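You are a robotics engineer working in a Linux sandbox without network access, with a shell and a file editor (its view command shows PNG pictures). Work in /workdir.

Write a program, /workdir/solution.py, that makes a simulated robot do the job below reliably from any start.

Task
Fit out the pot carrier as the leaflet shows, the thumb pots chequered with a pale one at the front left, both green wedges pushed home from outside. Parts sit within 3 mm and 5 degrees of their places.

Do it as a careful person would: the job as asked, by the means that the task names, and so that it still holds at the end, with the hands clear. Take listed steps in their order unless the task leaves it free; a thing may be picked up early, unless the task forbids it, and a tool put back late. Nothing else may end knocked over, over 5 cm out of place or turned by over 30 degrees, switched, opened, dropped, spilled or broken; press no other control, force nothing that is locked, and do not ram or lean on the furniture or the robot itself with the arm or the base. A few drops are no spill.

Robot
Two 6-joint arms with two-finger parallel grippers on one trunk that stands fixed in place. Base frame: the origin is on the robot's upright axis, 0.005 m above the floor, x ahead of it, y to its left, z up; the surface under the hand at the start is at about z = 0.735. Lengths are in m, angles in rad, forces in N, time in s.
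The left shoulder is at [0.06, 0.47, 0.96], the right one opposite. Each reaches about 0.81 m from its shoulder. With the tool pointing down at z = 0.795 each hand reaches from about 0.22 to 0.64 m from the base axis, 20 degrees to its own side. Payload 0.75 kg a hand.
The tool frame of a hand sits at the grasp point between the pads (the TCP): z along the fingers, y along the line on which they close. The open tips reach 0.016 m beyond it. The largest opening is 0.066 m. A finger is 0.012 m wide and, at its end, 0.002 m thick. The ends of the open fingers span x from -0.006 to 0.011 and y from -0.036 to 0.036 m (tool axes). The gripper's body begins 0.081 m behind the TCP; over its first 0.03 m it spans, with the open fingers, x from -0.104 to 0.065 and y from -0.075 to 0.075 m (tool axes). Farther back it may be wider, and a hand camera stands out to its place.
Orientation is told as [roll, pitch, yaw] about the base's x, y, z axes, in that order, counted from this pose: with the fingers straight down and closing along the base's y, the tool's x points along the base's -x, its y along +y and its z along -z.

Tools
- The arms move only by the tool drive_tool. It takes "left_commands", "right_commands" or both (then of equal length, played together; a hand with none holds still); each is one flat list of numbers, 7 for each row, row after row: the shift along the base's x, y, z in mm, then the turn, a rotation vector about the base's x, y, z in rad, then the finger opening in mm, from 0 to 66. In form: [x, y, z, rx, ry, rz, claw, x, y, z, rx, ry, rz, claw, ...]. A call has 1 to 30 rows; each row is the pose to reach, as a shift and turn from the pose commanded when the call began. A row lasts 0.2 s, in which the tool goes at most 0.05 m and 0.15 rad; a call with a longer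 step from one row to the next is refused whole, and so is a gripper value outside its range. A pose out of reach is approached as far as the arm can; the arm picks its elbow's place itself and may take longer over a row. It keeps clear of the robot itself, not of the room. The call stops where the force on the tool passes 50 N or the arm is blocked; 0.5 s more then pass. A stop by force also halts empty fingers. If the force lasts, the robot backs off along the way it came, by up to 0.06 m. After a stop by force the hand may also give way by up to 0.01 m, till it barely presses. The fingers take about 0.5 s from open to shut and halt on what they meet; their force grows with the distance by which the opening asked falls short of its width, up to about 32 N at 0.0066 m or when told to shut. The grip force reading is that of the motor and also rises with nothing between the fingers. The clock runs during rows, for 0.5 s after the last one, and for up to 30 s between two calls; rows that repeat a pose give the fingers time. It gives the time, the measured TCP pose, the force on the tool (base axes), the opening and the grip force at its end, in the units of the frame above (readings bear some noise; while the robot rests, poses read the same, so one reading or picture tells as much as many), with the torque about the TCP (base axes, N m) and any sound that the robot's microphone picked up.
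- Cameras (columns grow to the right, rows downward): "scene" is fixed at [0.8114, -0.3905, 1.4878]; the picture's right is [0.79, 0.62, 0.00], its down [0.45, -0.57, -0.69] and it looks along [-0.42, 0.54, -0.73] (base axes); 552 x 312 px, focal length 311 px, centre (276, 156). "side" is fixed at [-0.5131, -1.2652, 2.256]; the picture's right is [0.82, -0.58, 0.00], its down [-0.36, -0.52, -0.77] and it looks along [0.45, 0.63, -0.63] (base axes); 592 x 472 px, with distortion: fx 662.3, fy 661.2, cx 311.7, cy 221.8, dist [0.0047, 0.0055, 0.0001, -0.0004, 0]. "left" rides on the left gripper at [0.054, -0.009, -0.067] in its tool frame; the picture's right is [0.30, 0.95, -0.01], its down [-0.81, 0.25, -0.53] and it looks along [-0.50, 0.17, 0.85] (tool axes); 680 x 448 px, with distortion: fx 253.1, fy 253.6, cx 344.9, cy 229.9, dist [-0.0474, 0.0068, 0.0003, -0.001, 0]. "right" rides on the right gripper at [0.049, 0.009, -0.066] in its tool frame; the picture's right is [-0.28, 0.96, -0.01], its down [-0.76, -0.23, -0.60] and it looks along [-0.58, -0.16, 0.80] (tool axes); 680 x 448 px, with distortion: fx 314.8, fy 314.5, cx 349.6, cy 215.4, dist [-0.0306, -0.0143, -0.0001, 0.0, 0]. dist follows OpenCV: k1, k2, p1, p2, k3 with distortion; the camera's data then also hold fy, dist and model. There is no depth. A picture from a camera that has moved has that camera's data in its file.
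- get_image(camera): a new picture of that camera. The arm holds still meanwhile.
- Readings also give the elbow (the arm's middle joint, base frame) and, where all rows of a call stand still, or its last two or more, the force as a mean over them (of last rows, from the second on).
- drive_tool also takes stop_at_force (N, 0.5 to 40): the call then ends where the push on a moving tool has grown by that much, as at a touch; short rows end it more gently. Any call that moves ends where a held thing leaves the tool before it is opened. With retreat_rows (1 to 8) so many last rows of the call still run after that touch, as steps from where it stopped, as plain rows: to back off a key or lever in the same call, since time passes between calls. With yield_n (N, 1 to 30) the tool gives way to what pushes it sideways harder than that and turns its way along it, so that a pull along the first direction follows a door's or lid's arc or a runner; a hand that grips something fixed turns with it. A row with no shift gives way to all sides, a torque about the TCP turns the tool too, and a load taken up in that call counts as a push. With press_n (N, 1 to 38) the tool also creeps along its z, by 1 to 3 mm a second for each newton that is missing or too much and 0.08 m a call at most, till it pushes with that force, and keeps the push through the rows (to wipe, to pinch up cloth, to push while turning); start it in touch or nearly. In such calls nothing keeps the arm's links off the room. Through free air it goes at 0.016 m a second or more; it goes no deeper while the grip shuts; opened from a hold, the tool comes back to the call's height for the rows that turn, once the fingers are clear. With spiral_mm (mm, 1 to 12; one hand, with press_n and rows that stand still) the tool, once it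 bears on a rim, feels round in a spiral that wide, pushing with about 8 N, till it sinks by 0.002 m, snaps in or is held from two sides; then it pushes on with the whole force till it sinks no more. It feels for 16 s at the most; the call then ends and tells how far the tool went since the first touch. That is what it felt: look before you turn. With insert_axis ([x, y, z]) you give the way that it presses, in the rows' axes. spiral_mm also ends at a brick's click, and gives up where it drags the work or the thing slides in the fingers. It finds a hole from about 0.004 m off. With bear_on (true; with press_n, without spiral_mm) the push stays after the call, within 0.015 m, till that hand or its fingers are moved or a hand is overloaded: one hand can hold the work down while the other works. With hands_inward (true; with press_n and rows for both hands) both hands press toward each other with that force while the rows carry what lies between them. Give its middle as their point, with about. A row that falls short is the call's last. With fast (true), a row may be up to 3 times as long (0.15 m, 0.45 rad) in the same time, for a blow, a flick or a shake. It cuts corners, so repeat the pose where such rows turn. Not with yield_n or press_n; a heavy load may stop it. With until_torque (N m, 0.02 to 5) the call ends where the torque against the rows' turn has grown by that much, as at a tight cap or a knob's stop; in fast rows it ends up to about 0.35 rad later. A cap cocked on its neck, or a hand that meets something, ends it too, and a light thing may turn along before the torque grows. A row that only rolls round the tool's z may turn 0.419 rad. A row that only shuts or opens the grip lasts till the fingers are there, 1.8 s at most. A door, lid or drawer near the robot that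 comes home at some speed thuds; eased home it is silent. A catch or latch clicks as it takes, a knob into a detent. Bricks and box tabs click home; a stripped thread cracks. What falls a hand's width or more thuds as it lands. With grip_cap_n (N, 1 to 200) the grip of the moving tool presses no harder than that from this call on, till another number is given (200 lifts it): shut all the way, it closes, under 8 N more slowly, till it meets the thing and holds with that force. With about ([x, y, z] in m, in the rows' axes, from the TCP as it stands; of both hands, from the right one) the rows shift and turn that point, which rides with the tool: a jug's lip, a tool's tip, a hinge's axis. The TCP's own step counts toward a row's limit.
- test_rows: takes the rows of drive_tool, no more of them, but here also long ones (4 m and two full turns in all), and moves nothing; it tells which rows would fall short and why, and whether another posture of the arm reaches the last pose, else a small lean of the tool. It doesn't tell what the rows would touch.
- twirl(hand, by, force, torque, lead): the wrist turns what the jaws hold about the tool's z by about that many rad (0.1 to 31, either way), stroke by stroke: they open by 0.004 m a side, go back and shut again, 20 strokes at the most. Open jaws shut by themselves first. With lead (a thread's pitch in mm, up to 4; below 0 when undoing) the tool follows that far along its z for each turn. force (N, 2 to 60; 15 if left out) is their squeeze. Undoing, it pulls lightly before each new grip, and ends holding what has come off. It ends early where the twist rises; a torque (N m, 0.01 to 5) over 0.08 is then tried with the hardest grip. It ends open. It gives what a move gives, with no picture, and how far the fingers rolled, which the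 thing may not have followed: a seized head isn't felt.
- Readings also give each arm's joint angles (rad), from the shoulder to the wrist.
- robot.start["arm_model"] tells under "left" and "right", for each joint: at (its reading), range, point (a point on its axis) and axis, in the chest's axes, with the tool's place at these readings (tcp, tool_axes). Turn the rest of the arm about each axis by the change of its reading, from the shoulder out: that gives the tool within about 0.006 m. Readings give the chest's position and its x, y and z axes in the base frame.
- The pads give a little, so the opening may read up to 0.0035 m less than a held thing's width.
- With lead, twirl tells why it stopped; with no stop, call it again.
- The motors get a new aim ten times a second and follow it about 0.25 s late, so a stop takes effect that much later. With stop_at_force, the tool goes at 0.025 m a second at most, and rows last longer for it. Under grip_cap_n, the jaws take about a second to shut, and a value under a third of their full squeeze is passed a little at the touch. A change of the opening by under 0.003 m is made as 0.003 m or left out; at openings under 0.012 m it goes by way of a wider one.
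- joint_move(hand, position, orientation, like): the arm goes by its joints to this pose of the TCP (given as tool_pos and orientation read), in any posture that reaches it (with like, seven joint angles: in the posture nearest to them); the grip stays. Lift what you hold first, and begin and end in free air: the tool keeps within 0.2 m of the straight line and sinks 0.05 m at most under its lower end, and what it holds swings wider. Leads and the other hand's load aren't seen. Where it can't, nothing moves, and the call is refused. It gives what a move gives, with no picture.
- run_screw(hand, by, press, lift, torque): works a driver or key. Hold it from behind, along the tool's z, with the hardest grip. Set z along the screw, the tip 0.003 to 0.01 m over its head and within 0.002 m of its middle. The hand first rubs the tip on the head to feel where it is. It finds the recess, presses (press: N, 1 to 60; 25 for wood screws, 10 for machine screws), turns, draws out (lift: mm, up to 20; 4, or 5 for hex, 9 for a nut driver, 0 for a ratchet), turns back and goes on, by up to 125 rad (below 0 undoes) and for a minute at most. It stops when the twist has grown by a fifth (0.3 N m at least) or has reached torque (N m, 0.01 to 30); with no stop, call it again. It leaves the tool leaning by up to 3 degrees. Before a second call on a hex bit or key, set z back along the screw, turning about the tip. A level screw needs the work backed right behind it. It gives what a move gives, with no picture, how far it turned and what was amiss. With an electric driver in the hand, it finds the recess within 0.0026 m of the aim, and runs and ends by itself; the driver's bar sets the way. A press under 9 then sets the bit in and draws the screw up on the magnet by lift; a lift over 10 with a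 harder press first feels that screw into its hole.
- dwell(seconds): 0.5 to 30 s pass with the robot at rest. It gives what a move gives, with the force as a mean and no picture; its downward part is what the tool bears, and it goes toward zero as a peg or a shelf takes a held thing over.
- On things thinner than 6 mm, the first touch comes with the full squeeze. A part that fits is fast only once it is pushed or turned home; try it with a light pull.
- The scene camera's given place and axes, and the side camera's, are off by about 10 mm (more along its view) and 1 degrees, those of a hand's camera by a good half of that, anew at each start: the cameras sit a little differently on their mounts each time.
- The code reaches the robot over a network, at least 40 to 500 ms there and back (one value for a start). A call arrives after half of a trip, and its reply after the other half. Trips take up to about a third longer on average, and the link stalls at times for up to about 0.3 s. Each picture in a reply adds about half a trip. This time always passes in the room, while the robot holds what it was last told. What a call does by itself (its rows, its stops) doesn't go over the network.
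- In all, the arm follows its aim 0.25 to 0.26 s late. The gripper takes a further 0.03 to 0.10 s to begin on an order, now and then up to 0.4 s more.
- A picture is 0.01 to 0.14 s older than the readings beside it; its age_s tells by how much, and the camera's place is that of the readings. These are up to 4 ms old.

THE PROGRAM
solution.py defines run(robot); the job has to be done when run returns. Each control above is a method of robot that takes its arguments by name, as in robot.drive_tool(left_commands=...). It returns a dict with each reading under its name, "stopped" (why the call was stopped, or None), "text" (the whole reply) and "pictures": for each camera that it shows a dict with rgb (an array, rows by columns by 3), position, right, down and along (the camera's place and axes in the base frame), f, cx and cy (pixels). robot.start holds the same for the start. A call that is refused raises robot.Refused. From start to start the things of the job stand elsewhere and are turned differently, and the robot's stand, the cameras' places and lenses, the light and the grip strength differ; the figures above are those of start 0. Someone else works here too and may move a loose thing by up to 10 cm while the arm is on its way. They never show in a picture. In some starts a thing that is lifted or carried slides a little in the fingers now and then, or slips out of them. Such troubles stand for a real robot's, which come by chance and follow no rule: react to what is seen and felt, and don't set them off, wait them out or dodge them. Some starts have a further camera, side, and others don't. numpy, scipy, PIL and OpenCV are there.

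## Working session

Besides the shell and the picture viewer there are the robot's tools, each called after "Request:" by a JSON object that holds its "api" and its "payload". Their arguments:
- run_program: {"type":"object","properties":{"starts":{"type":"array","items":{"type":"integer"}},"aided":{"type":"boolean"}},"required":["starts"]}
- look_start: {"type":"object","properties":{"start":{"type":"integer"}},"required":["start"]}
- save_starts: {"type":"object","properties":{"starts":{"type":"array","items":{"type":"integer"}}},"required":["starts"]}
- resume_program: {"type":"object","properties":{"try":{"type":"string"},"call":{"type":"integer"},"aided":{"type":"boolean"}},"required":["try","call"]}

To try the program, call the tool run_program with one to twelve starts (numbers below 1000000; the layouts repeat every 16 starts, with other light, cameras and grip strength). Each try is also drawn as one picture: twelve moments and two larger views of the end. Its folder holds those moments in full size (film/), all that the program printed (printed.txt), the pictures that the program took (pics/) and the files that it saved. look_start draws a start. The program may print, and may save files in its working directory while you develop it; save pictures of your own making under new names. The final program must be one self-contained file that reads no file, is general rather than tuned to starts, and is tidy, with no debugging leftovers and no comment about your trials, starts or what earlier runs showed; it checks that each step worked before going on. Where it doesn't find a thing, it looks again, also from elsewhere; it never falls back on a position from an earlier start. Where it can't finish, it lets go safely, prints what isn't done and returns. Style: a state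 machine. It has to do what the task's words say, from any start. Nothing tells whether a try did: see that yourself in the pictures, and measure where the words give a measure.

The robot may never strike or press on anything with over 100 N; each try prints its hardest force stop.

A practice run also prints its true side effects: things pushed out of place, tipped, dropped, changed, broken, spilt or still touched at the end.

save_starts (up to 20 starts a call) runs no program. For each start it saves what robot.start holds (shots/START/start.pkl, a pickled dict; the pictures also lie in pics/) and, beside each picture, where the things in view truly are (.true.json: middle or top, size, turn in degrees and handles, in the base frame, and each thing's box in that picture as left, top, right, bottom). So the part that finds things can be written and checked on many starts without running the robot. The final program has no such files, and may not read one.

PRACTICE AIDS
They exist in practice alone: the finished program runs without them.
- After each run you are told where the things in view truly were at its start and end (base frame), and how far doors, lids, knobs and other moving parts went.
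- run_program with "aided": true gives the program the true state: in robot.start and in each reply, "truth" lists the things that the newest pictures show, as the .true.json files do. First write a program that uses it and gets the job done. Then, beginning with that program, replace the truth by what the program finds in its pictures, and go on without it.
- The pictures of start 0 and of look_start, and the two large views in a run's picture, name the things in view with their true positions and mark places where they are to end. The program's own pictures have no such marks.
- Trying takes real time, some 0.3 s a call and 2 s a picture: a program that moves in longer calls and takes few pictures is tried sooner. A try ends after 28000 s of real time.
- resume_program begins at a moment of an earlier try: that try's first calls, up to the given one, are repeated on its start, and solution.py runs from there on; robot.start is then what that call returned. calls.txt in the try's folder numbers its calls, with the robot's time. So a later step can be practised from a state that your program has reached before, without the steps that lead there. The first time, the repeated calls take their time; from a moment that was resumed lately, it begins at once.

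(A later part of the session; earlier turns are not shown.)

Request:
{"api": "run_program", "payload": {"starts": [240,241,242,243,244,245,246,247]}}

```text
start 240: the program ran to its end; ended at 1488 s after 854 calls; force stops 0; side effects: none; picture: runs/040_start240/film.png
truly, at the start (base frame, m): pot carrier middle [0.472, 0.152, 0.812], turned -90.0 degrees; long divider middle [0.451, 0.384, 0.754], turned 1.0 degrees; black sign middle [0.284, 0.447, 0.766], turned -89.0 degrees; short divider middle [0.332, 0.482, 0.75], turned 118.0 degrees; short divider middle [0.634, 0.538, 0.75], turned -79.0 degrees; short divider middle [0.595, 0.262, 0.75], turned -81.0 degrees; pale thumb pot middle [0.291, -0.017, 0.769], turned -68.0 degrees; dark thumb pot middle [0.57, -0.071, 0.769], turned -164.0 degrees; dark thumb pot middle [0.403, -0.127, 0.769], turned -84.0 degrees; pale thumb pot middle [0.407, -0.048, 0.769], turned -67.0 degrees; pale thumb pot middle [0.475, -0.122, 0.769], turned -89.0 degrees; dark thumb pot middle [0.474, -0.028, 0.769], turned -89.0 degrees; dark thumb pot middle [0.61, -0.156, 0.769], turned -42.0 degrees; pale thumb pot middle [0.318, -0.135, 0.769], turned 77.0 degrees; carrier handle middle [0.359, 0.172, 0.741], turned -86.0 degrees; locking wedge middle [0.291, 0.239, 0.739], turned -98.0 degrees
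truly, at the end (base frame, m): pot carrier middle [0.468, 0.153, 0.812], turned -91.0 degrees; long divider middle [0.473, 0.152, 0.758], turned -91.0 degrees; black sign middle [0.404, 0.153, 0.77], turned -91.0 degrees; short divider middle [0.473, 0.152, 0.758], turned -1.0 degrees; short divider middle [0.472, 0.092, 0.758], turned 179.0 degrees; short divider middle [0.474, 0.213, 0.758], turned 179.0 degrees; pale thumb pot middle [0.444, 0.243, 0.776], turned 89.0 degrees; dark thumb pot middle [0.503, 0.122, 0.776], turned -91.0 degrees; dark thumb pot middle [0.505, 0.243, 0.776], turned 90.0 degrees; pale thumb pot middle [0.442, 0.123, 0.776], turned 89.0 degrees; pale thumb pot middle [0.503, 0.06, 0.776], turned -91.0 degrees; dark thumb pot middle [0.443, 0.183, 0.776], turned -91.0 degrees; dark thumb pot middle [0.442, 0.062, 0.776], turned -91.0 degrees; pale thumb pot middle [0.503, 0.183, 0.776], turned -90.0 degrees; carrier handle middle [0.473, 0.153, 0.863], turned -91.0 degrees; locking wedge middle [0.472, 0.021, 0.873], turned 88.0 degrees
enter: the short divider has slid in the fingers
grip: the pot has moved
approach: the pot is no longer where it was
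The pot carrier is fitted out.

start 241: the program ran to its end; ended at 1954 s after 1066 calls; force stops 0; side effects: none; picture: runs/040_start241/film.png
truly, at the start (base frame, m): pot carrier middle [0.541, 0.16, 0.811], turned -91.0 degrees; long divider middle [0.547, 0.396, 0.755], turned -5.0 degrees; black sign middle [0.389, 0.477, 0.767], turned -95.0 degrees; short divider middle [0.674, 0.356, 0.751], turned -8.0 degrees; short divider middle [0.759, 0.445, 0.751], turned 170.0 degrees; short divider middle [0.645, 0.495, 0.751], turned -77.0 degrees; pale thumb pot middle [0.542, -0.193, 0.769], turned -88.0 degrees; dark thumb pot middle [0.338, -0.078, 0.769], turned -103.0 degrees; dark thumb pot middle [0.472, -0.163, 0.769], turned -90.0 degrees; pale thumb pot middle [0.476, -0.069, 0.769], turned -109.0 degrees; pale thumb pot middle [0.528, -0.017, 0.769], turned -1.0 degrees; dark thumb pot middle [0.393, 0.001, 0.769], turned 68.0 degrees; dark thumb pot middle [0.591, -0.088, 0.769], turned -96.0 degrees; pale thumb pot middle [0.641, -0.002, 0.769], turned -86.0 degrees; carrier handle middle [0.429, 0.205, 0.742], turned -92.0 degrees; locking wedge middle [0.516, 0.352, 0.741], turned -83.0 degrees
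truly, at the end (base frame, m): pot carrier middle [0.525, 0.182, 0.811], turned -90.0 degrees; long divider middle [0.53, 0.182, 0.759], turned -90.0 degrees; black sign middle [0.463, 0.182, 0.771], turned 90.0 degrees; short divider middle [0.53, 0.182, 0.759], turned 0.0 degrees; short divider middle [0.53, 0.123, 0.759], turned -180.0 degrees; short divider middle [0.53, 0.241, 0.759], turned -180.0 degrees; pale thumb pot middle [0.499, 0.271, 0.777], turned -90.0 degrees; dark thumb pot middle [0.5, 0.211, 0.777], turned 90.0 degrees; dark thumb pot middle [0.559, 0.152, 0.777], turned 90.0 degrees; pale thumb pot middle [0.56, 0.212, 0.777], turned -91.0 degrees; pale thumb pot middle [0.5, 0.153, 0.777], turned -90.0 degrees; dark thumb pot middle [0.56, 0.272, 0.777], turned -90.0 degrees; dark thumb pot middle [0.501, 0.094, 0.777], turned -90.0 degrees; pale thumb pot middle [0.56, 0.092, 0.777], turned 90.0 degrees; carrier handle middle [0.53, 0.183, 0.861], turned 90.0 degrees; locking wedge middle [0.53, 0.311, 0.871], turned -91.0 degrees
lift: the short divider is not in the fingers
enter: the wedge has slid in the fingers
hand_over: the other hand can't take the wedge over
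hand_over: the other hand can't take the wedge over
hand_over: the other hand can't take the wedge over
hand_over: the other hand can't take the wedge over
The pot carrier is fitted out.

start 242: the program ran to its end; ended at 1220 s after 658 calls; force stops 0; side effects: none; picture: runs/040_start242/film.png
truly, at the start (base frame, m): pot carrier middle [0.471, 0.221, 0.825], turned -118.0 degrees; long divider middle [0.45, 0.425, 0.767], turned -7.0 degrees; black sign middle [0.294, 0.512, 0.78], turned -97.0 degrees; short divider middle [0.393, 0.476, 0.766], turned 176.0 degrees; short divider middle [0.615, 0.488, 0.763], turned -145.0 degrees; short divider middle [0.381, 0.587, 0.763], turned 114.0 degrees; pale thumb pot middle [0.554, -0.124, 0.782], turned -104.0 degrees; dark thumb pot middle [0.244, -0.094, 0.782], turned -140.0 degrees; dark thumb pot middle [0.347, -0.032, 0.782], turned -96.0 degrees; pale thumb pot middle [0.327, -0.11, 0.782], turned 168.0 degrees; pale thumb pot middle [0.409, -0.037, 0.782], turned -98.0 degrees; dark thumb pot middle [0.351, 0.036, 0.782], turned -110.0 degrees; dark thumb pot middle [0.246, 0.006, 0.782], turned -74.0 degrees; pale thumb pot middle [0.517, 0.051, 0.782], turned -83.0 degrees; carrier handle middle [0.325, 0.226, 0.754], turned -99.0 degrees; locking wedge middle [0.267, 0.285, 0.753], turned -94.0 degrees
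truly, at the end (base frame, m): pot carrier middle [0.463, 0.226, 0.825], turned -117.0 degrees; long divider middle [0.467, 0.223, 0.771], turned 63.0 degrees; black sign middle [0.406, 0.255, 0.784], turned 63.0 degrees; short divider middle [0.495, 0.277, 0.771], turned 153.0 degrees; short divider middle [0.467, 0.223, 0.771], turned 153.0 degrees; short divider middle [0.439, 0.169, 0.771], turned 153.0 degrees; pale thumb pot middle [0.452, 0.128, 0.79], turned -118.0 degrees; dark thumb pot middle [0.48, 0.183, 0.79], turned -118.0 degrees; dark thumb pot middle [0.536, 0.29, 0.79], turned 63.0 degrees; pale thumb pot middle [0.426, 0.211, 0.79], turned 63.0 degrees; pale thumb pot middle [0.482, 0.319, 0.79], turned 63.0 degrees; dark thumb pot middle [0.398, 0.156, 0.79], turned 62.0 degrees; dark thumb pot middle [0.454, 0.265, 0.79], turned 63.0 degrees; pale thumb pot middle [0.508, 0.237, 0.79], turned 62.0 degrees; carrier handle middle [0.467, 0.223, 0.877], turned 63.0 degrees; locking wedge middle [0.406, 0.107, 0.887], turned 63.0 degrees
grip: the pot has moved
The pot carrier is fitted out.

start 243: the program ran to its end; ended at 1892 s after 976 calls; force stops 0; side effects: none; picture: runs/040_start243/film.png
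truly, at the start (base frame, m): pot carrier middle [0.5, 0.206, 0.815], turned 77.0 degrees; long divider middle [0.456, 0.4, 0.756], turned -7.0 degrees; black sign middle [0.3, 0.487, 0.769], turned -97.0 degrees; short divider middle [0.461, 0.445, 0.756], turned -7.0 degrees; short divider middle [0.532, 0.526, 0.752], turned -95.0 degrees; short divider middle [0.348, 0.59, 0.752], turned 60.0 degrees; pale thumb pot middle [0.278, -0.003, 0.771], turned -102.0 degrees; dark thumb pot middle [0.242, -0.129, 0.771], turned -70.0 degrees; dark thumb pot middle [0.354, -0.117, 0.771], turned 132.0 degrees; pale thumb pot middle [0.52, -0.094, 0.771], turned -116.0 degrees; pale thumb pot middle [0.416, 0.02, 0.771], turned -85.0 degrees; dark thumb pot middle [0.438, -0.108, 0.771], turned -112.0 degrees; dark thumb pot middle [0.354, -0.018, 0.771], turned -102.0 degrees; pale thumb pot middle [0.515, -0.178, 0.771], turned -109.0 degrees; carrier handle middle [0.356, 0.206, 0.743], turned -107.0 degrees; locking wedge middle [0.289, 0.331, 0.741], turned -84.0 degrees
truly, at the end (base frame, m): pot carrier middle [0.497, 0.202, 0.815], turned 79.0 degrees; long divider middle [0.492, 0.202, 0.76], turned -101.0 degrees; black sign middle [0.56, 0.189, 0.773], turned 79.0 degrees; short divider middle [0.48, 0.142, 0.76], turned 169.0 degrees; short divider middle [0.492, 0.202, 0.76], turned 169.0 degrees; short divider middle [0.504, 0.263, 0.76], turned -11.0 degrees; pale thumb pot middle [0.504, 0.105, 0.779], turned -102.0 degrees; dark thumb pot middle [0.541, 0.286, 0.779], turned -102.0 degrees; dark thumb pot middle [0.467, 0.238, 0.779], turned -102.0 degrees; pale thumb pot middle [0.481, 0.299, 0.779], turned -101.0 degrees; pale thumb pot middle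 [0.456, 0.178, 0.779], turned -101.0 degrees; dark thumb pot middle [0.517, 0.166, 0.779], turned 78.0 degrees; dark thumb pot middle [0.443, 0.119, 0.779], turned -101.0 degrees; pale thumb pot middle [0.53, 0.226, 0.779], turned 79.0 degrees; carrier handle middle [0.491, 0.202, 0.867], turned -101.0 degrees; locking wedge middle [0.466, 0.072, 0.878], turned 79.0 degrees
carry: the left arm was stopped on its way
recover: the long divider is not in the fingers
enter: the short divider has slid in the fingers
carry: the left arm was stopped on its way
recover: the pot is not in the fingers
grip: the pot has moved
hand_over: the left arm has no free way
carry: the left arm was stopped on its way
recover: the wedge is not in the fingers
The pot carrier is fitted out.

start 244: the program ran to its end; ended at 1491 s after 844 calls; force stops 0; side effects: none; picture: runs/040_start244/film.png
truly, at the start (base frame, m): pot carrier middle [0.551, 0.155, 0.814], turned -109.0 degrees; long divider middle [0.582, 0.557, 0.754], turned 178.0 degrees; black sign middle [0.372, 0.46, 0.77], turned -94.0 degrees; short divider middle [0.53, 0.319, 0.754], turned -156.0 degrees; short divider middle [0.622, 0.376, 0.756], turned -3.0 degrees; short divider middle [0.429, 0.521, 0.754], turned 129.0 degrees; pale thumb pot middle [0.612, -0.134, 0.772], turned -80.0 degrees; dark thumb pot middle [0.444, -0.182, 0.772], turned -90.0 degrees; dark thumb pot middle [0.521, -0.076, 0.772], turned -106.0 degrees; pale thumb pot middle [0.461, -0.022, 0.772], turned -70.0 degrees; pale thumb pot middle [0.517, -0.155, 0.772], turned -108.0 degrees; dark thumb pot middle [0.369, -0.021, 0.772], turned -93.0 degrees; dark thumb pot middle [0.438, -0.112, 0.772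], turned -77.0 degrees; pale thumb pot middle [0.62, -0.016, 0.772], turned -99.0 degrees; carrier handle middle [0.423, 0.201, 0.745], turned -100.0 degrees; locking wedge middle [0.359, 0.216, 0.744], turned 68.0 degrees
truly, at the end (base frame, m): pot carrier middle [0.526, 0.168, 0.814], turned -110.0 degrees; long divider middle [0.53, 0.167, 0.762], turned 70.0 degrees; black sign middle [0.467, 0.19, 0.774], turned 70.0 degrees; short divider middle [0.53, 0.167, 0.762], turned 160.0 degrees; short divider middle [0.51, 0.111, 0.762], turned -20.0 degrees; short divider middle [0.55, 0.223, 0.762], turned -20.0 degrees; pale thumb pot middle [0.493, 0.15, 0.78], turned 71.0 degrees; dark thumb pot middle [0.548, 0.129, 0.78], turned -109.0 degrees; dark thumb pot middle [0.472, 0.093, 0.78], turned -110.0 degrees; pale thumb pot middle [0.569, 0.184, 0.78], turned 71.0 degrees; pale thumb pot middle [0.531, 0.261, 0.78], turned 70.0 degrees; dark thumb pot middle [0.588, 0.241, 0.78], turned 71.0 degrees; dark thumb pot middle [0.512, 0.203, 0.78], turned 70.0 degrees; pale thumb pot middle [0.528, 0.072, 0.78], turned -110.0 degrees; carrier handle middle [0.531, 0.166, 0.865], turned -110.0 degrees; locking wedge middle [0.487, 0.046, 0.875], turned 71.0 degrees
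The pot carrier is fitted out.

start 245: the program ran to its end; ended at 1940 s after 1071 calls; force stops 0; side effects: none; picture: runs/040_start245/film.png
truly, at the start (base frame, m): pot carrier middle [0.515, 0.149, 0.824], turned -98.0 degrees; long divider middle [0.512, 0.335, 0.765], turned -6.0 degrees; black sign middle [0.355, 0.418, 0.778], turned -96.0 degrees; short divider middle [0.609, 0.156, 0.761], turned -98.0 degrees; short divider middle [0.698, 0.359, 0.761], turned -115.0 degrees; short divider middle [0.546, 0.512, 0.761], turned 166.0 degrees; pale thumb pot middle [0.324, -0.107, 0.78], turned -98.0 degrees; dark thumb pot middle [0.572, -0.104, 0.78], turned -74.0 degrees; dark thumb pot middle [0.388, -0.176, 0.78], turned 62.0 degrees; pale thumb pot middle [0.4, -0.092, 0.78], turned -104.0 degrees; pale thumb pot middle [0.498, -0.059, 0.78], turned -127.0 degrees; dark thumb pot middle [0.504, -0.19, 0.78], turned -83.0 degrees; dark thumb pot middle [0.58, -0.208, 0.78], turned -123.0 degrees; pale thumb pot middle [0.398, -0.268, 0.78], turned -107.0 degrees; carrier handle middle [0.403, 0.132, 0.752], turned -95.0 degrees; locking wedge middle [0.319, 0.183, 0.75], turned -106.0 degrees
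truly, at the end (base frame, m): pot carrier middle [0.467, 0.173, 0.824], turned -73.0 degrees; long divider middle [0.472, 0.174, 0.769], turned -73.0 degrees; black sign middle [0.404, 0.154, 0.782], turned -73.0 degrees; short divider middle [0.49, 0.115, 0.769], turned 17.0 degrees; short divider middle [0.453, 0.234, 0.769], turned -163.0 degrees; short divider middle [0.471, 0.175, 0.769], turned -163.0 degrees; pale thumb pot middle [0.416, 0.256, 0.788], turned 106.0 degrees; dark thumb pot middle [0.463, 0.071, 0.788], turned -73.0 degrees; dark thumb pot middle [0.432, 0.189, 0.788], turned 113.0 degrees; pale thumb pot middle [0.491, 0.213, 0.788], turned -74.0 degrees; pale thumb pot middle [0.528, 0.094, 0.788], turned 111.0 degrees; dark thumb pot middle [0.469, 0.271, 0.788], turned 110.0 degrees; dark thumb pot middle [0.508, 0.155, 0.788], turned -70.0 degrees; pale thumb pot middle [0.445, 0.13, 0.788], turned -73.0 degrees; carrier handle middle [0.471, 0.175, 0.877], turned 107.0 degrees; locking wedge middle [0.511, 0.047, 0.887], turned 108.0 degrees
grip: the pot has moved
carry: the left arm was stopped on its way
recover: the wedge is not in the fingers
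There is no way left to fit the pale pot 3 at the front.
Not done: pale pot 3 at the front, dark pot 1 at the back, dark pot 2 at the front, dark pot 4 at the front, left wedge

start 246: the program ran to its end; ended at 1664 s after 1082 calls; force stops 0; side effects: none; picture: runs/040_start246/film.png
truly, at the start (base frame, m): pot carrier middle [0.563, 0.171, 0.82], turned -71.0 degrees; long divider middle [0.517, 0.353, 0.764], turned 0.0 degrees; black sign middle [0.352, 0.421, 0.776], turned -90.0 degrees; short divider middle [0.517, 0.398, 0.764], turned 0.0 degrees; short divider middle [0.517, 0.443, 0.764], turned 0.0 degrees; short divider middle [0.663, 0.475, 0.76], turned 110.0 degrees; pale thumb pot middle [0.508, -0.21, 0.778], turned -94.0 degrees; dark thumb pot middle [0.365, -0.069, 0.778], turned -102.0 degrees; dark thumb pot middle [0.54, -0.054, 0.778], turned -141.0 degrees; pale thumb pot middle [0.367, -0.157, 0.778], turned -85.0 degrees; pale thumb pot middle [0.432, -0.173, 0.778], turned -71.0 degrees; dark thumb pot middle [0.633, -0.025, 0.778], turned 88.0 degrees; dark thumb pot middle [0.623, -0.209, 0.778], turned -76.0 degrees; pale thumb pot middle [0.453, -0.073, 0.778], turned -86.0 degrees; carrier handle middle [0.402, 0.157, 0.751], turned -98.0 degrees; locking wedge middle [0.33, 0.149, 0.749], turned -118.0 degrees
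truly, at the end (base frame, m): pot carrier middle [0.547, 0.153, 0.82], turned -77.0 degrees; long divider middle [0.552, 0.153, 0.767], turned 103.0 degrees; black sign middle [0.487, 0.138, 0.78], turned -77.0 degrees; short divider middle [0.538, 0.211, 0.767], turned -167.0 degrees; short divider middle [0.552, 0.153, 0.767], turned -167.0 degrees; short divider middle [0.566, 0.095, 0.767], turned -167.0 degrees; pale thumb pot middle [0.531, 0.117, 0.786], turned 103.0 degrees; dark thumb pot middle [0.562, 0.246, 0.786], turned 103.0 degrees; dark thumb pot middle [0.517, 0.175, 0.786], turned -77.0 degrees; pale thumb pot middle [0.602, 0.073, 0.786], turned -77.0 degrees; pale thumb pot middle [0.573, 0.19, 0.786], turned -77.0 degrees; dark thumb pot middle [0.544, 0.059, 0.786], turned 104.0 degrees; dark thumb pot middle [0.588, 0.131, 0.786], turned 103.0 degrees; pale thumb pot middle [0.504, 0.233, 0.786], turned 103.0 degrees; carrier handle middle [0.552, 0.153, 0.87], turned 103.0 degrees; locking wedge middle [0.58, 0.028, 0.88], turned 103.0 degrees
carry: the wedge has slid in the fingers
The pot carrier is fitted out.

start 247: the program ran to its end; ended at 1354 s after 853 calls; force stops 0; side effects: none; picture: runs/040_start247/film.png
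truly, at the start (base frame, m): pot carrier middle [0.48, 0.163, 0.818], turned -91.0 degrees; long divider middle [0.49, 0.371, 0.764], turned -4.0 degrees; black sign middle [0.33, 0.449, 0.775], turned -94.0 degrees; short divider middle [0.411, 0.469, 0.76], turned 93.0 degrees; short divider middle [0.357, 0.508, 0.76], turned -72.0 degrees; short divider middle [0.61, 0.336, 0.76], turned 15.0 degrees; pale thumb pot middle [0.526, -0.174, 0.777], turned -100.0 degrees; dark thumb pot middle [0.376, -0.027, 0.777], turned -72.0 degrees; dark thumb pot middle [0.308, -0.04, 0.777], turned -89.0 degrees; pale thumb pot middle [0.451, -0.021, 0.777], turned -5.0 degrees; pale thumb pot middle [0.448, -0.133, 0.777], turned -120.0 degrees; dark thumb pot middle [0.513, -0.003, 0.777], turned -82.0 degrees; dark thumb pot middle [0.313, -0.106, 0.777], turned 127.0 degrees; pale thumb pot middle [0.548, -0.08, 0.777], turned -118.0 degrees; carrier handle middle [0.381, 0.173, 0.751], turned -93.0 degrees; locking wedge middle [0.323, 0.165, 0.75], turned -93.0 degrees
truly, at the end (base frame, m): pot carrier middle [0.477, 0.159, 0.818], turned -90.0 degrees; long divider middle [0.481, 0.159, 0.767], turned -90.0 degrees; black sign middle [0.417, 0.159, 0.779], turned -90.0 degrees; short divider middle [0.481, 0.216, 0.767], turned 0.0 degrees; short divider middle [0.481, 0.101, 0.767], turned 180.0 degrees; short divider middle [0.481, 0.159, 0.767], turned 0.0 degrees; pale thumb pot middle [0.453, 0.13, 0.785], turned 90.0 degrees; dark thumb pot middle [0.51, 0.129, 0.785], turned -91.0 degrees; dark thumb pot middle [0.454, 0.188, 0.785], turned 89.0 degrees; pale thumb pot middle [0.453, 0.245, 0.785], turned 90.0 degrees; pale thumb pot middle [0.51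, 0.187, 0.785], turned -90.0 degrees; dark thumb pot middle [0.452, 0.072, 0.785], turned -91.0 degrees; dark thumb pot middle [0.509, 0.244, 0.785], turned -90.0 degrees; pale thumb pot middle [0.509, 0.072, 0.785], turned -91.0 degrees; carrier handle middle [0.481, 0.159, 0.867], turned -90.0 degrees; locking wedge middle [0.48, 0.035, 0.877], turned 89.0 degrees
enter: the arm doesn't hold the short divider steady
The pot carrier is fitted out.
```

```bash
cd /workdir; ls runs/040_start245 | head; wc -l runs/040_start245/calls.txt; cat dev/mont.py; cat dev/lastpics.py; cat dev/endscore.py; ls runs/040_start245/pics | wc -l
```

```text
calls.txt
film
film.png
pics
printed.txt
solution.py
1071 runs/040_start245/calls.txt
import sys,glob,cv2,numpy as np
fs=sorted(glob.glob('/workdir/runs/%03d_start%s/pics/*.png'%(int(sys.argv[1]),sys.argv[2])),key=lambda f:int(f.split('/')[-1].split('_')[0]))
z=float(sys.argv[4]);c=int(sys.argv[5]);ims=[]
for k in sys.argv[3].split(','):
    im=cv2.resize(cv2.imread(fs[int(k)]),None,fx=z,fy=z);cv2.putText(im,k,(3,15),0,.5,(0,255,255));ims.append(im)
while len(ims)%c: ims.append(ims[0]*0)
cv2.imwrite('/workdir/v/a.png',np.vstack([np.hstack(ims[i:i+c]) for i in range(0,len(ims),c)]))
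# lastpics.py run : crops round the wedges in the last two pictures of each start -> v/a.png
import sys,glob,cv2,numpy as np
ims=[]
for d in sorted(glob.glob('/workdir/runs/%03d_start*'%int(sys.argv[1]))):
    fs=sorted(glob.glob(d+'/pics/*.png'),key=lambda f:int(f.split('/')[-1].split('_')[0]))
    for f in fs[-2:]:
        im=cv2.imread(f);h=cv2.cvtColor(im,cv2.COLOR_BGR2HSV)
        m=((h[...,0]>45)&(h[...,0]<78)&(h[...,1]>130)&(h[...,2]>50)).astype(np.uint8)
        m=cv2.morphologyEx(m,cv2.MORPH_OPEN,np.ones((3,3)))
        w=cv2.dilate(((h[...,0]<25)&(h[...,1]>120)&(h[...,2]>50)).astype(np.uint8),np.ones((15,15)))
        p=np.argwhere(m&w)
        c=(p.min(0)+p.max(0))/2 if len(p) else np.array([224,340]);r=max(130,np.ptp(p,axis=0).max()/2+40) if len(p) else 224
        k=150/r;M=np.array([[k,0,150-k*c[1]],[0,k,130-k*c[0]]])
        o=cv2.warpAffine(im,M,(300,260));cv2.putText(o,d.split('start')[-1],(3,15),0,.5,(0,255,255));ims.append(o)
while len(ims)%4: ims.append(ims[0]*0)
cv2.imwrite('/workdir/v/a.png',np.vstack([np.hstack(ims[i:i+4]) for i in range(0,len(ims),4)]))
# endscore.py < lines "start: x y z yaw ; ..." (16 things in the reply's order, mm)
import sys, score
N=['pot carrier','long divider','sign']+['short divider']*3+[c+' thumb pot' for c in 'pale dark dark pale pale dark dark pale'.split()]+['handle','wedge']
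for l in sys.stdin:
    s,r=l.split(':');T=[]
    for n,p in zip(N,r.split(';')):
        v=list(map(float,p.split()));T.append(dict(name=n,centre=[a/1000 for a in v[:3]],yaw=v[3]))
    print(s,len(T),score.best(T))
944
```

View /workdir/runs/040_start245/film.png

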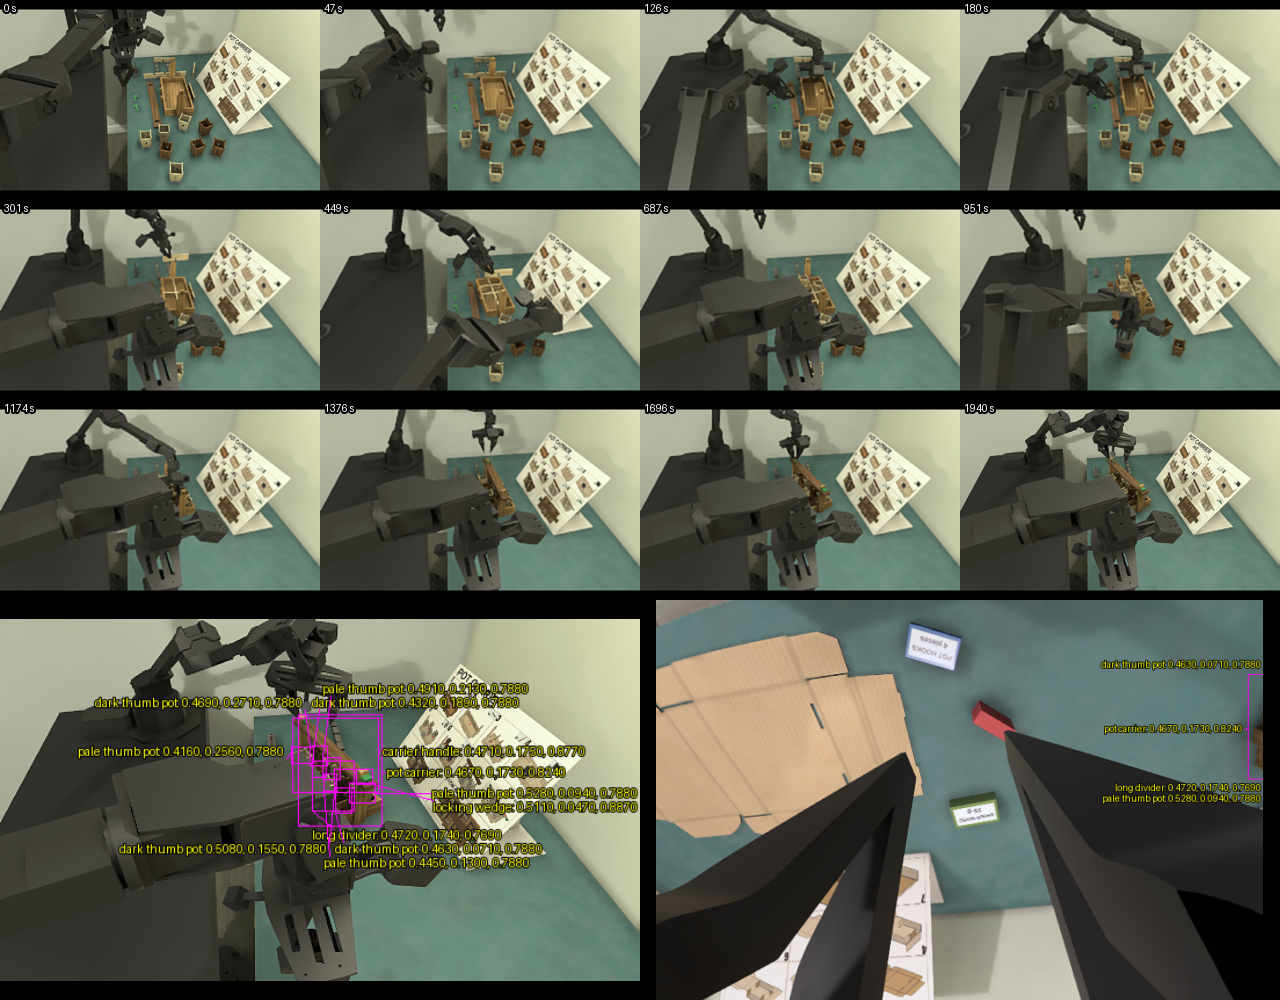

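```bash
cd /workdir && head -3 runs/040_start245/calls.txt | cut -c1-200; grep -n -i "stop\|left the" runs/040_start245/calls.txt | grep -v stop_at | cut -c1-200 | head; ls runs/040_start245/pics | sort -n | sed -n '1,3p;700,704p'; cat runs/040_start245/pics/$(ls runs/040_start245/pics | sort -n | sed -n '701p') | head -c 600; awk 'NR>=820' runs/040_start245/calls.txt | cut -c1-60 | awk '{printf "%s | ", $0} NR%3==0 {print ""}' | head -90
```

```text
1 4.2 s drive_tool
2 7.3 s drive_tool
3 7.5 s get_image
000_left.json
000_left.png
000_right.json
847_left.png
848_right.json
848_right.png
850_left.json
850_left.png
{"position": [0.2803, 0.1255, 0.977], "right": [-0.5179, 0.8438, 0.1405], "down": [0.0812, -0.115, 0.9901], "along": [0.8515, 0.5243, -0.009], "f": 293.7, "cx": 344.4, "cy": 221.8, "fy": 294.4, "dist": [-0.034, -0.0093, 0.0005, 0.0009, 0], "model": "radial", "age_s": 0.043}820 1401.0 s get_image | 821 1403.8 s drive_tool | 822 1404.9 s drive_tool | 
823 1407.0 s drive_tool | 824 1410.8 s drive_tool | 825 1411.0 s get_image | 
826 1414.3 s drive_tool | 827 1414.5 s get_image | 828 1417.8 s drive_tool | 
829 1418.0 s get_image | 830 1422.1 s drive_tool | 831 1422.2 s get_image | 
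832 1425.9 s drive_tool | 833 1426.0 s get_image | 834 1428.0 s drive_tool | 
835 1428.1 s get_image | 836 1430.0 s drive_tool | 837 1430.2 s get_image | 
838 1432.1 s drive_tool | 839 1432.2 s get_image | 840 1434.2 s drive_tool | 
841 1435.8 s drive_tool | 842 1436.0 s get_image | 843 1438.7 s drive_tool | 
844 1438.8 s get_image | 845 1441.0 s drive_tool | 846 1441.2 s get_image | 
847 1443.8 s drive_tool | 848 1446.3 s drive_tool | 849 1446.5 s get_image | 
850 1447.7 s drive_tool | 851 1447.9 s get_image | 852 1449.7 s drive_tool | 
853 1451.5 s drive_tool | 854 1451.6 s get_image | 855 1458.7 s drive_tool | 
856 1460.0 s drive_tool | 857 1465.5 s drive_tool | 858 1465.6 s get_image | 
859 1467.5 s drive_tool | 860 1467.7 s get_image | 861 1469.0 s drive_tool | 
862 1469.1 s get_image | 863 1470.4 s drive_tool | 864 1470.6 s get_image | 
865 1472.4 s drive_tool | 866 1472.6 s get_image | 867 1473.9 s drive_tool | 
868 1474.0 s get_image | 869 1475.9 s drive_tool | 870 1477.5 s drive_tool | 
871 1477.7 s get_image | 872 1482.2 s drive_tool | 873 1482.4 s get_image | 
874 1488.0 s drive_tool | 875 1489.3 s drive_tool | 876 1489.5 s get_image | 
877 1489.8 s get_image | 878 1492.7 s drive_tool | 879 1495.2 s drive_tool | 
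880 1495.3 s get_image | 881 1495.6 s get_image | 882 1497.1 s drive_tool | 
883 1497.3 s get_image | 884 1497.6 s get_image | 885 1499.9 s drive_tool | 
886 1500.1 s get_image | 887 1500.4 s get_image | 888 1502.3 s drive_tool | 
889 1502.5 s get_image | 890 1502.8 s get_image | 891 1504.2 s drive_tool | 
892 1506.0 s drive_tool | 893 1507.7 s drive_tool | 894 1507.8 s get_image | 
895 1508.1 s get_image | 896 1515.2 s drive_tool | 897 1518.9 s drive_tool | 
898 1519.1 s get_image | 899 1524.3 s drive_tool | 900 1524.5 s get_image | 
901 1528.2 s drive_tool | 902 1528.4 s get_image | 903 1532.1 s drive_tool | 
904 1532.2 s get_image | 905 1536.5 s drive_tool | 906 1536.7 s get_image | 
907 1544.2 s drive_tool | 908 1545.0 s drive_tool | 909 1545.2 s get_image | 
910 1551.1 s drive_tool | 911 1551.3 s get_image | 912 1554.8 s drive_tool | 
913 1555.0 s get_image | 914 1559.2 s drive_tool | 915 1559.5 s get_image | 
916 1566.7 s drive_tool | 917 1568.2 s drive_tool | 918 1568.4 s get_image | 
919 1574.5 s drive_tool | 920 1574.7 s get_image | 921 1578.0 s drive_tool | 
922 1578.2 s get_image | 923 1582.3 s drive_tool | 924 1582.5 s get_image | 
925 1587.3 s drive_tool | 926 1587.5 s get_image | 927 1591.7 s drive_tool | 
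928 1591.9 s get_image | 929 1597.0 s drive_tool | 930 1597.2 s get_image | 
931 1604.1 s drive_tool | 932 1604.2 s get_image | 933 1606.3 s drive_tool | 
934 1606.4 s get_image | 935 1608.6 s drive_tool | 936 1608.7 s get_image | 
937 1610.1 s drive_tool | 938 1610.3 s get_image | 939 1611.6 s drive_tool | 
940 1611.8 s get_image | 941 1613.6 s drive_tool | 942 1613.8 s get_image | 
943 1616.5 s drive_tool | 944 1619.1 s drive_tool | 945 1621.6 s drive_tool | 
946 1624.1 s drive_tool | 947 1624.3 s get_image | 948 1625.6 s drive_tool | 
949 1625.8 s get_image | 950 1628.5 s drive_tool | 951 1631.0 s drive_tool | 
952 1633.5 s drive_tool | 953 1633.7 s get_image | 954 1635.0 s drive_tool | 
955 1635.2 s get_image | 956 1638.2 s drive_tool | 957 1640.1 s drive_tool | 
958 1640.3 s get_image | 959 1675.5 s drive_tool | 960 1675.7 s get_image | 
961 1677.1 s drive_tool | 962 1677.2 s get_image | 963 1679.4 s drive_tool | 
964 1679.6 s get_image | 965 1680.8 s drive_tool | 966 1681.0 s get_image | 
967 1682.2 s drive_tool | 968 1682.4 s get_image | 969 1683.7 s drive_tool | 
970 1683.9 s get_image | 971 1685.8 s drive_tool | 972 1688.1 s drive_tool | 
973 1688.2 s get_image | 974 1690.6 s drive_tool | 975 1690.8 s get_image | 
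976 1693.1 s drive_tool | 977 1693.3 s get_image | 978 1695.6 s drive_tool | 
979 1695.8 s get_image | 980 1698.1 s drive_tool | 981 1698.3 s get_image | 
982 1699.7 s drive_tool | 983 1701.4 s drive_tool | 984 1703.2 s drive_tool | 
985 1707.2 s drive_tool | 986 1707.4 s get_image | 987 1714.9 s drive_tool | 
988 1715.1 s get_image | 989 1717.3 s drive_tool | 990 1717.5 s get_image | 
991 1719.1 s drive_tool | 992 1719.2 s get_image | 993 1721.4 s drive_tool | 
994 1721.6 s get_image | 995 1722.9 s drive_tool | 996 1723.1 s get_image | 
997 1725.0 s drive_tool | 998 1725.2 s get_image | 999 1727.9 s drive_tool | 
1000 1730.4 s drive_tool | 1001 1732.9 s drive_tool | 1002 1735.4 s drive_tool | 
1003 1737.9 s drive_tool | 1004 1738.1 s get_image | 1005 1739.4 s drive_tool | 
1006 1739.6 s get_image | 1007 1742.3 s drive_tool | 1008 1742.4 s get_image | 
1009 1743.8 s drive_tool | 1010 1744.1 s get_image | 1011 1746.9 s drive_tool | 
1012 1747.1 s get_image | 1013 1748.5 s drive_tool | 1014 1748.6 s get_image | 
1015 1751.3 s drive_tool | 1016 1753.0 s drive_tool | 1017 1753.2 s get_image | 
1018 1755.0 s drive_tool | 1019 1757.0 s drive_tool | 1020 1757.2 s get_image | 
1021 1760.5 s drive_tool | 1022 1760.6 s get_image | 1023 1766.0 s drive_tool | 
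1024 1766.2 s get_image | 1025 1768.5 s drive_tool | 1026 1768.7 s get_image | 
1027 1770.0 s drive_tool | 1028 1770.2 s get_image | 1029 1772.1 s drive_tool | 
1030 1772.3 s get_image | 1031 1773.6 s drive_tool | 1032 1773.9 s get_image | 
1033 1775.8 s drive_tool | 1034 1775.9 s get_image | 1035 1778.7 s drive_tool | 
1036 1781.2 s drive_tool | 1037 1783.7 s drive_tool | 1038 1786.2 s drive_tool | 
1039 1786.4 s get_image | 1040 1787.7 s drive_tool | 1041 1787.9 s get_image | 
1042 1790.8 s drive_tool | 1043 1792.5 s drive_tool | 1044 1792.7 s get_image | 
1045 1824.4 s drive_tool | 1046 1829.3 s drive_tool | 1047 1829.5 s get_image | 
1048 1834.7 s drive_tool | 1049 1834.8 s get_image | 1050 1839.2 s drive_tool | 
1051 1839.4 s get_image | 1052 1843.7 s drive_tool | 1053 1843.8 s get_image | 
1054 1847.7 s drive_tool | 1055 1847.9 s get_image | 1056 1850.8 s drive_tool | 
1057 1851.0 s get_image | 1058 1885.6 s drive_tool | 1059 1885.8 s get_image | 
1060 1890.0 s drive_tool | 1061 1890.2 s get_image | 1062 1894.5 s drive_tool | 
1063 1894.7 s get_image | 1064 1899.4 s drive_tool | 1065 1899.6 s get_image | 
1066 1903.9 s drive_tool | 1067 1904.1 s get_image | 1068 1907.1 s drive_tool | 
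1069 1907.3 s get_image | 1070 1938.6 s drive_tool | 1071 1940.3 s drive_tool | 
```

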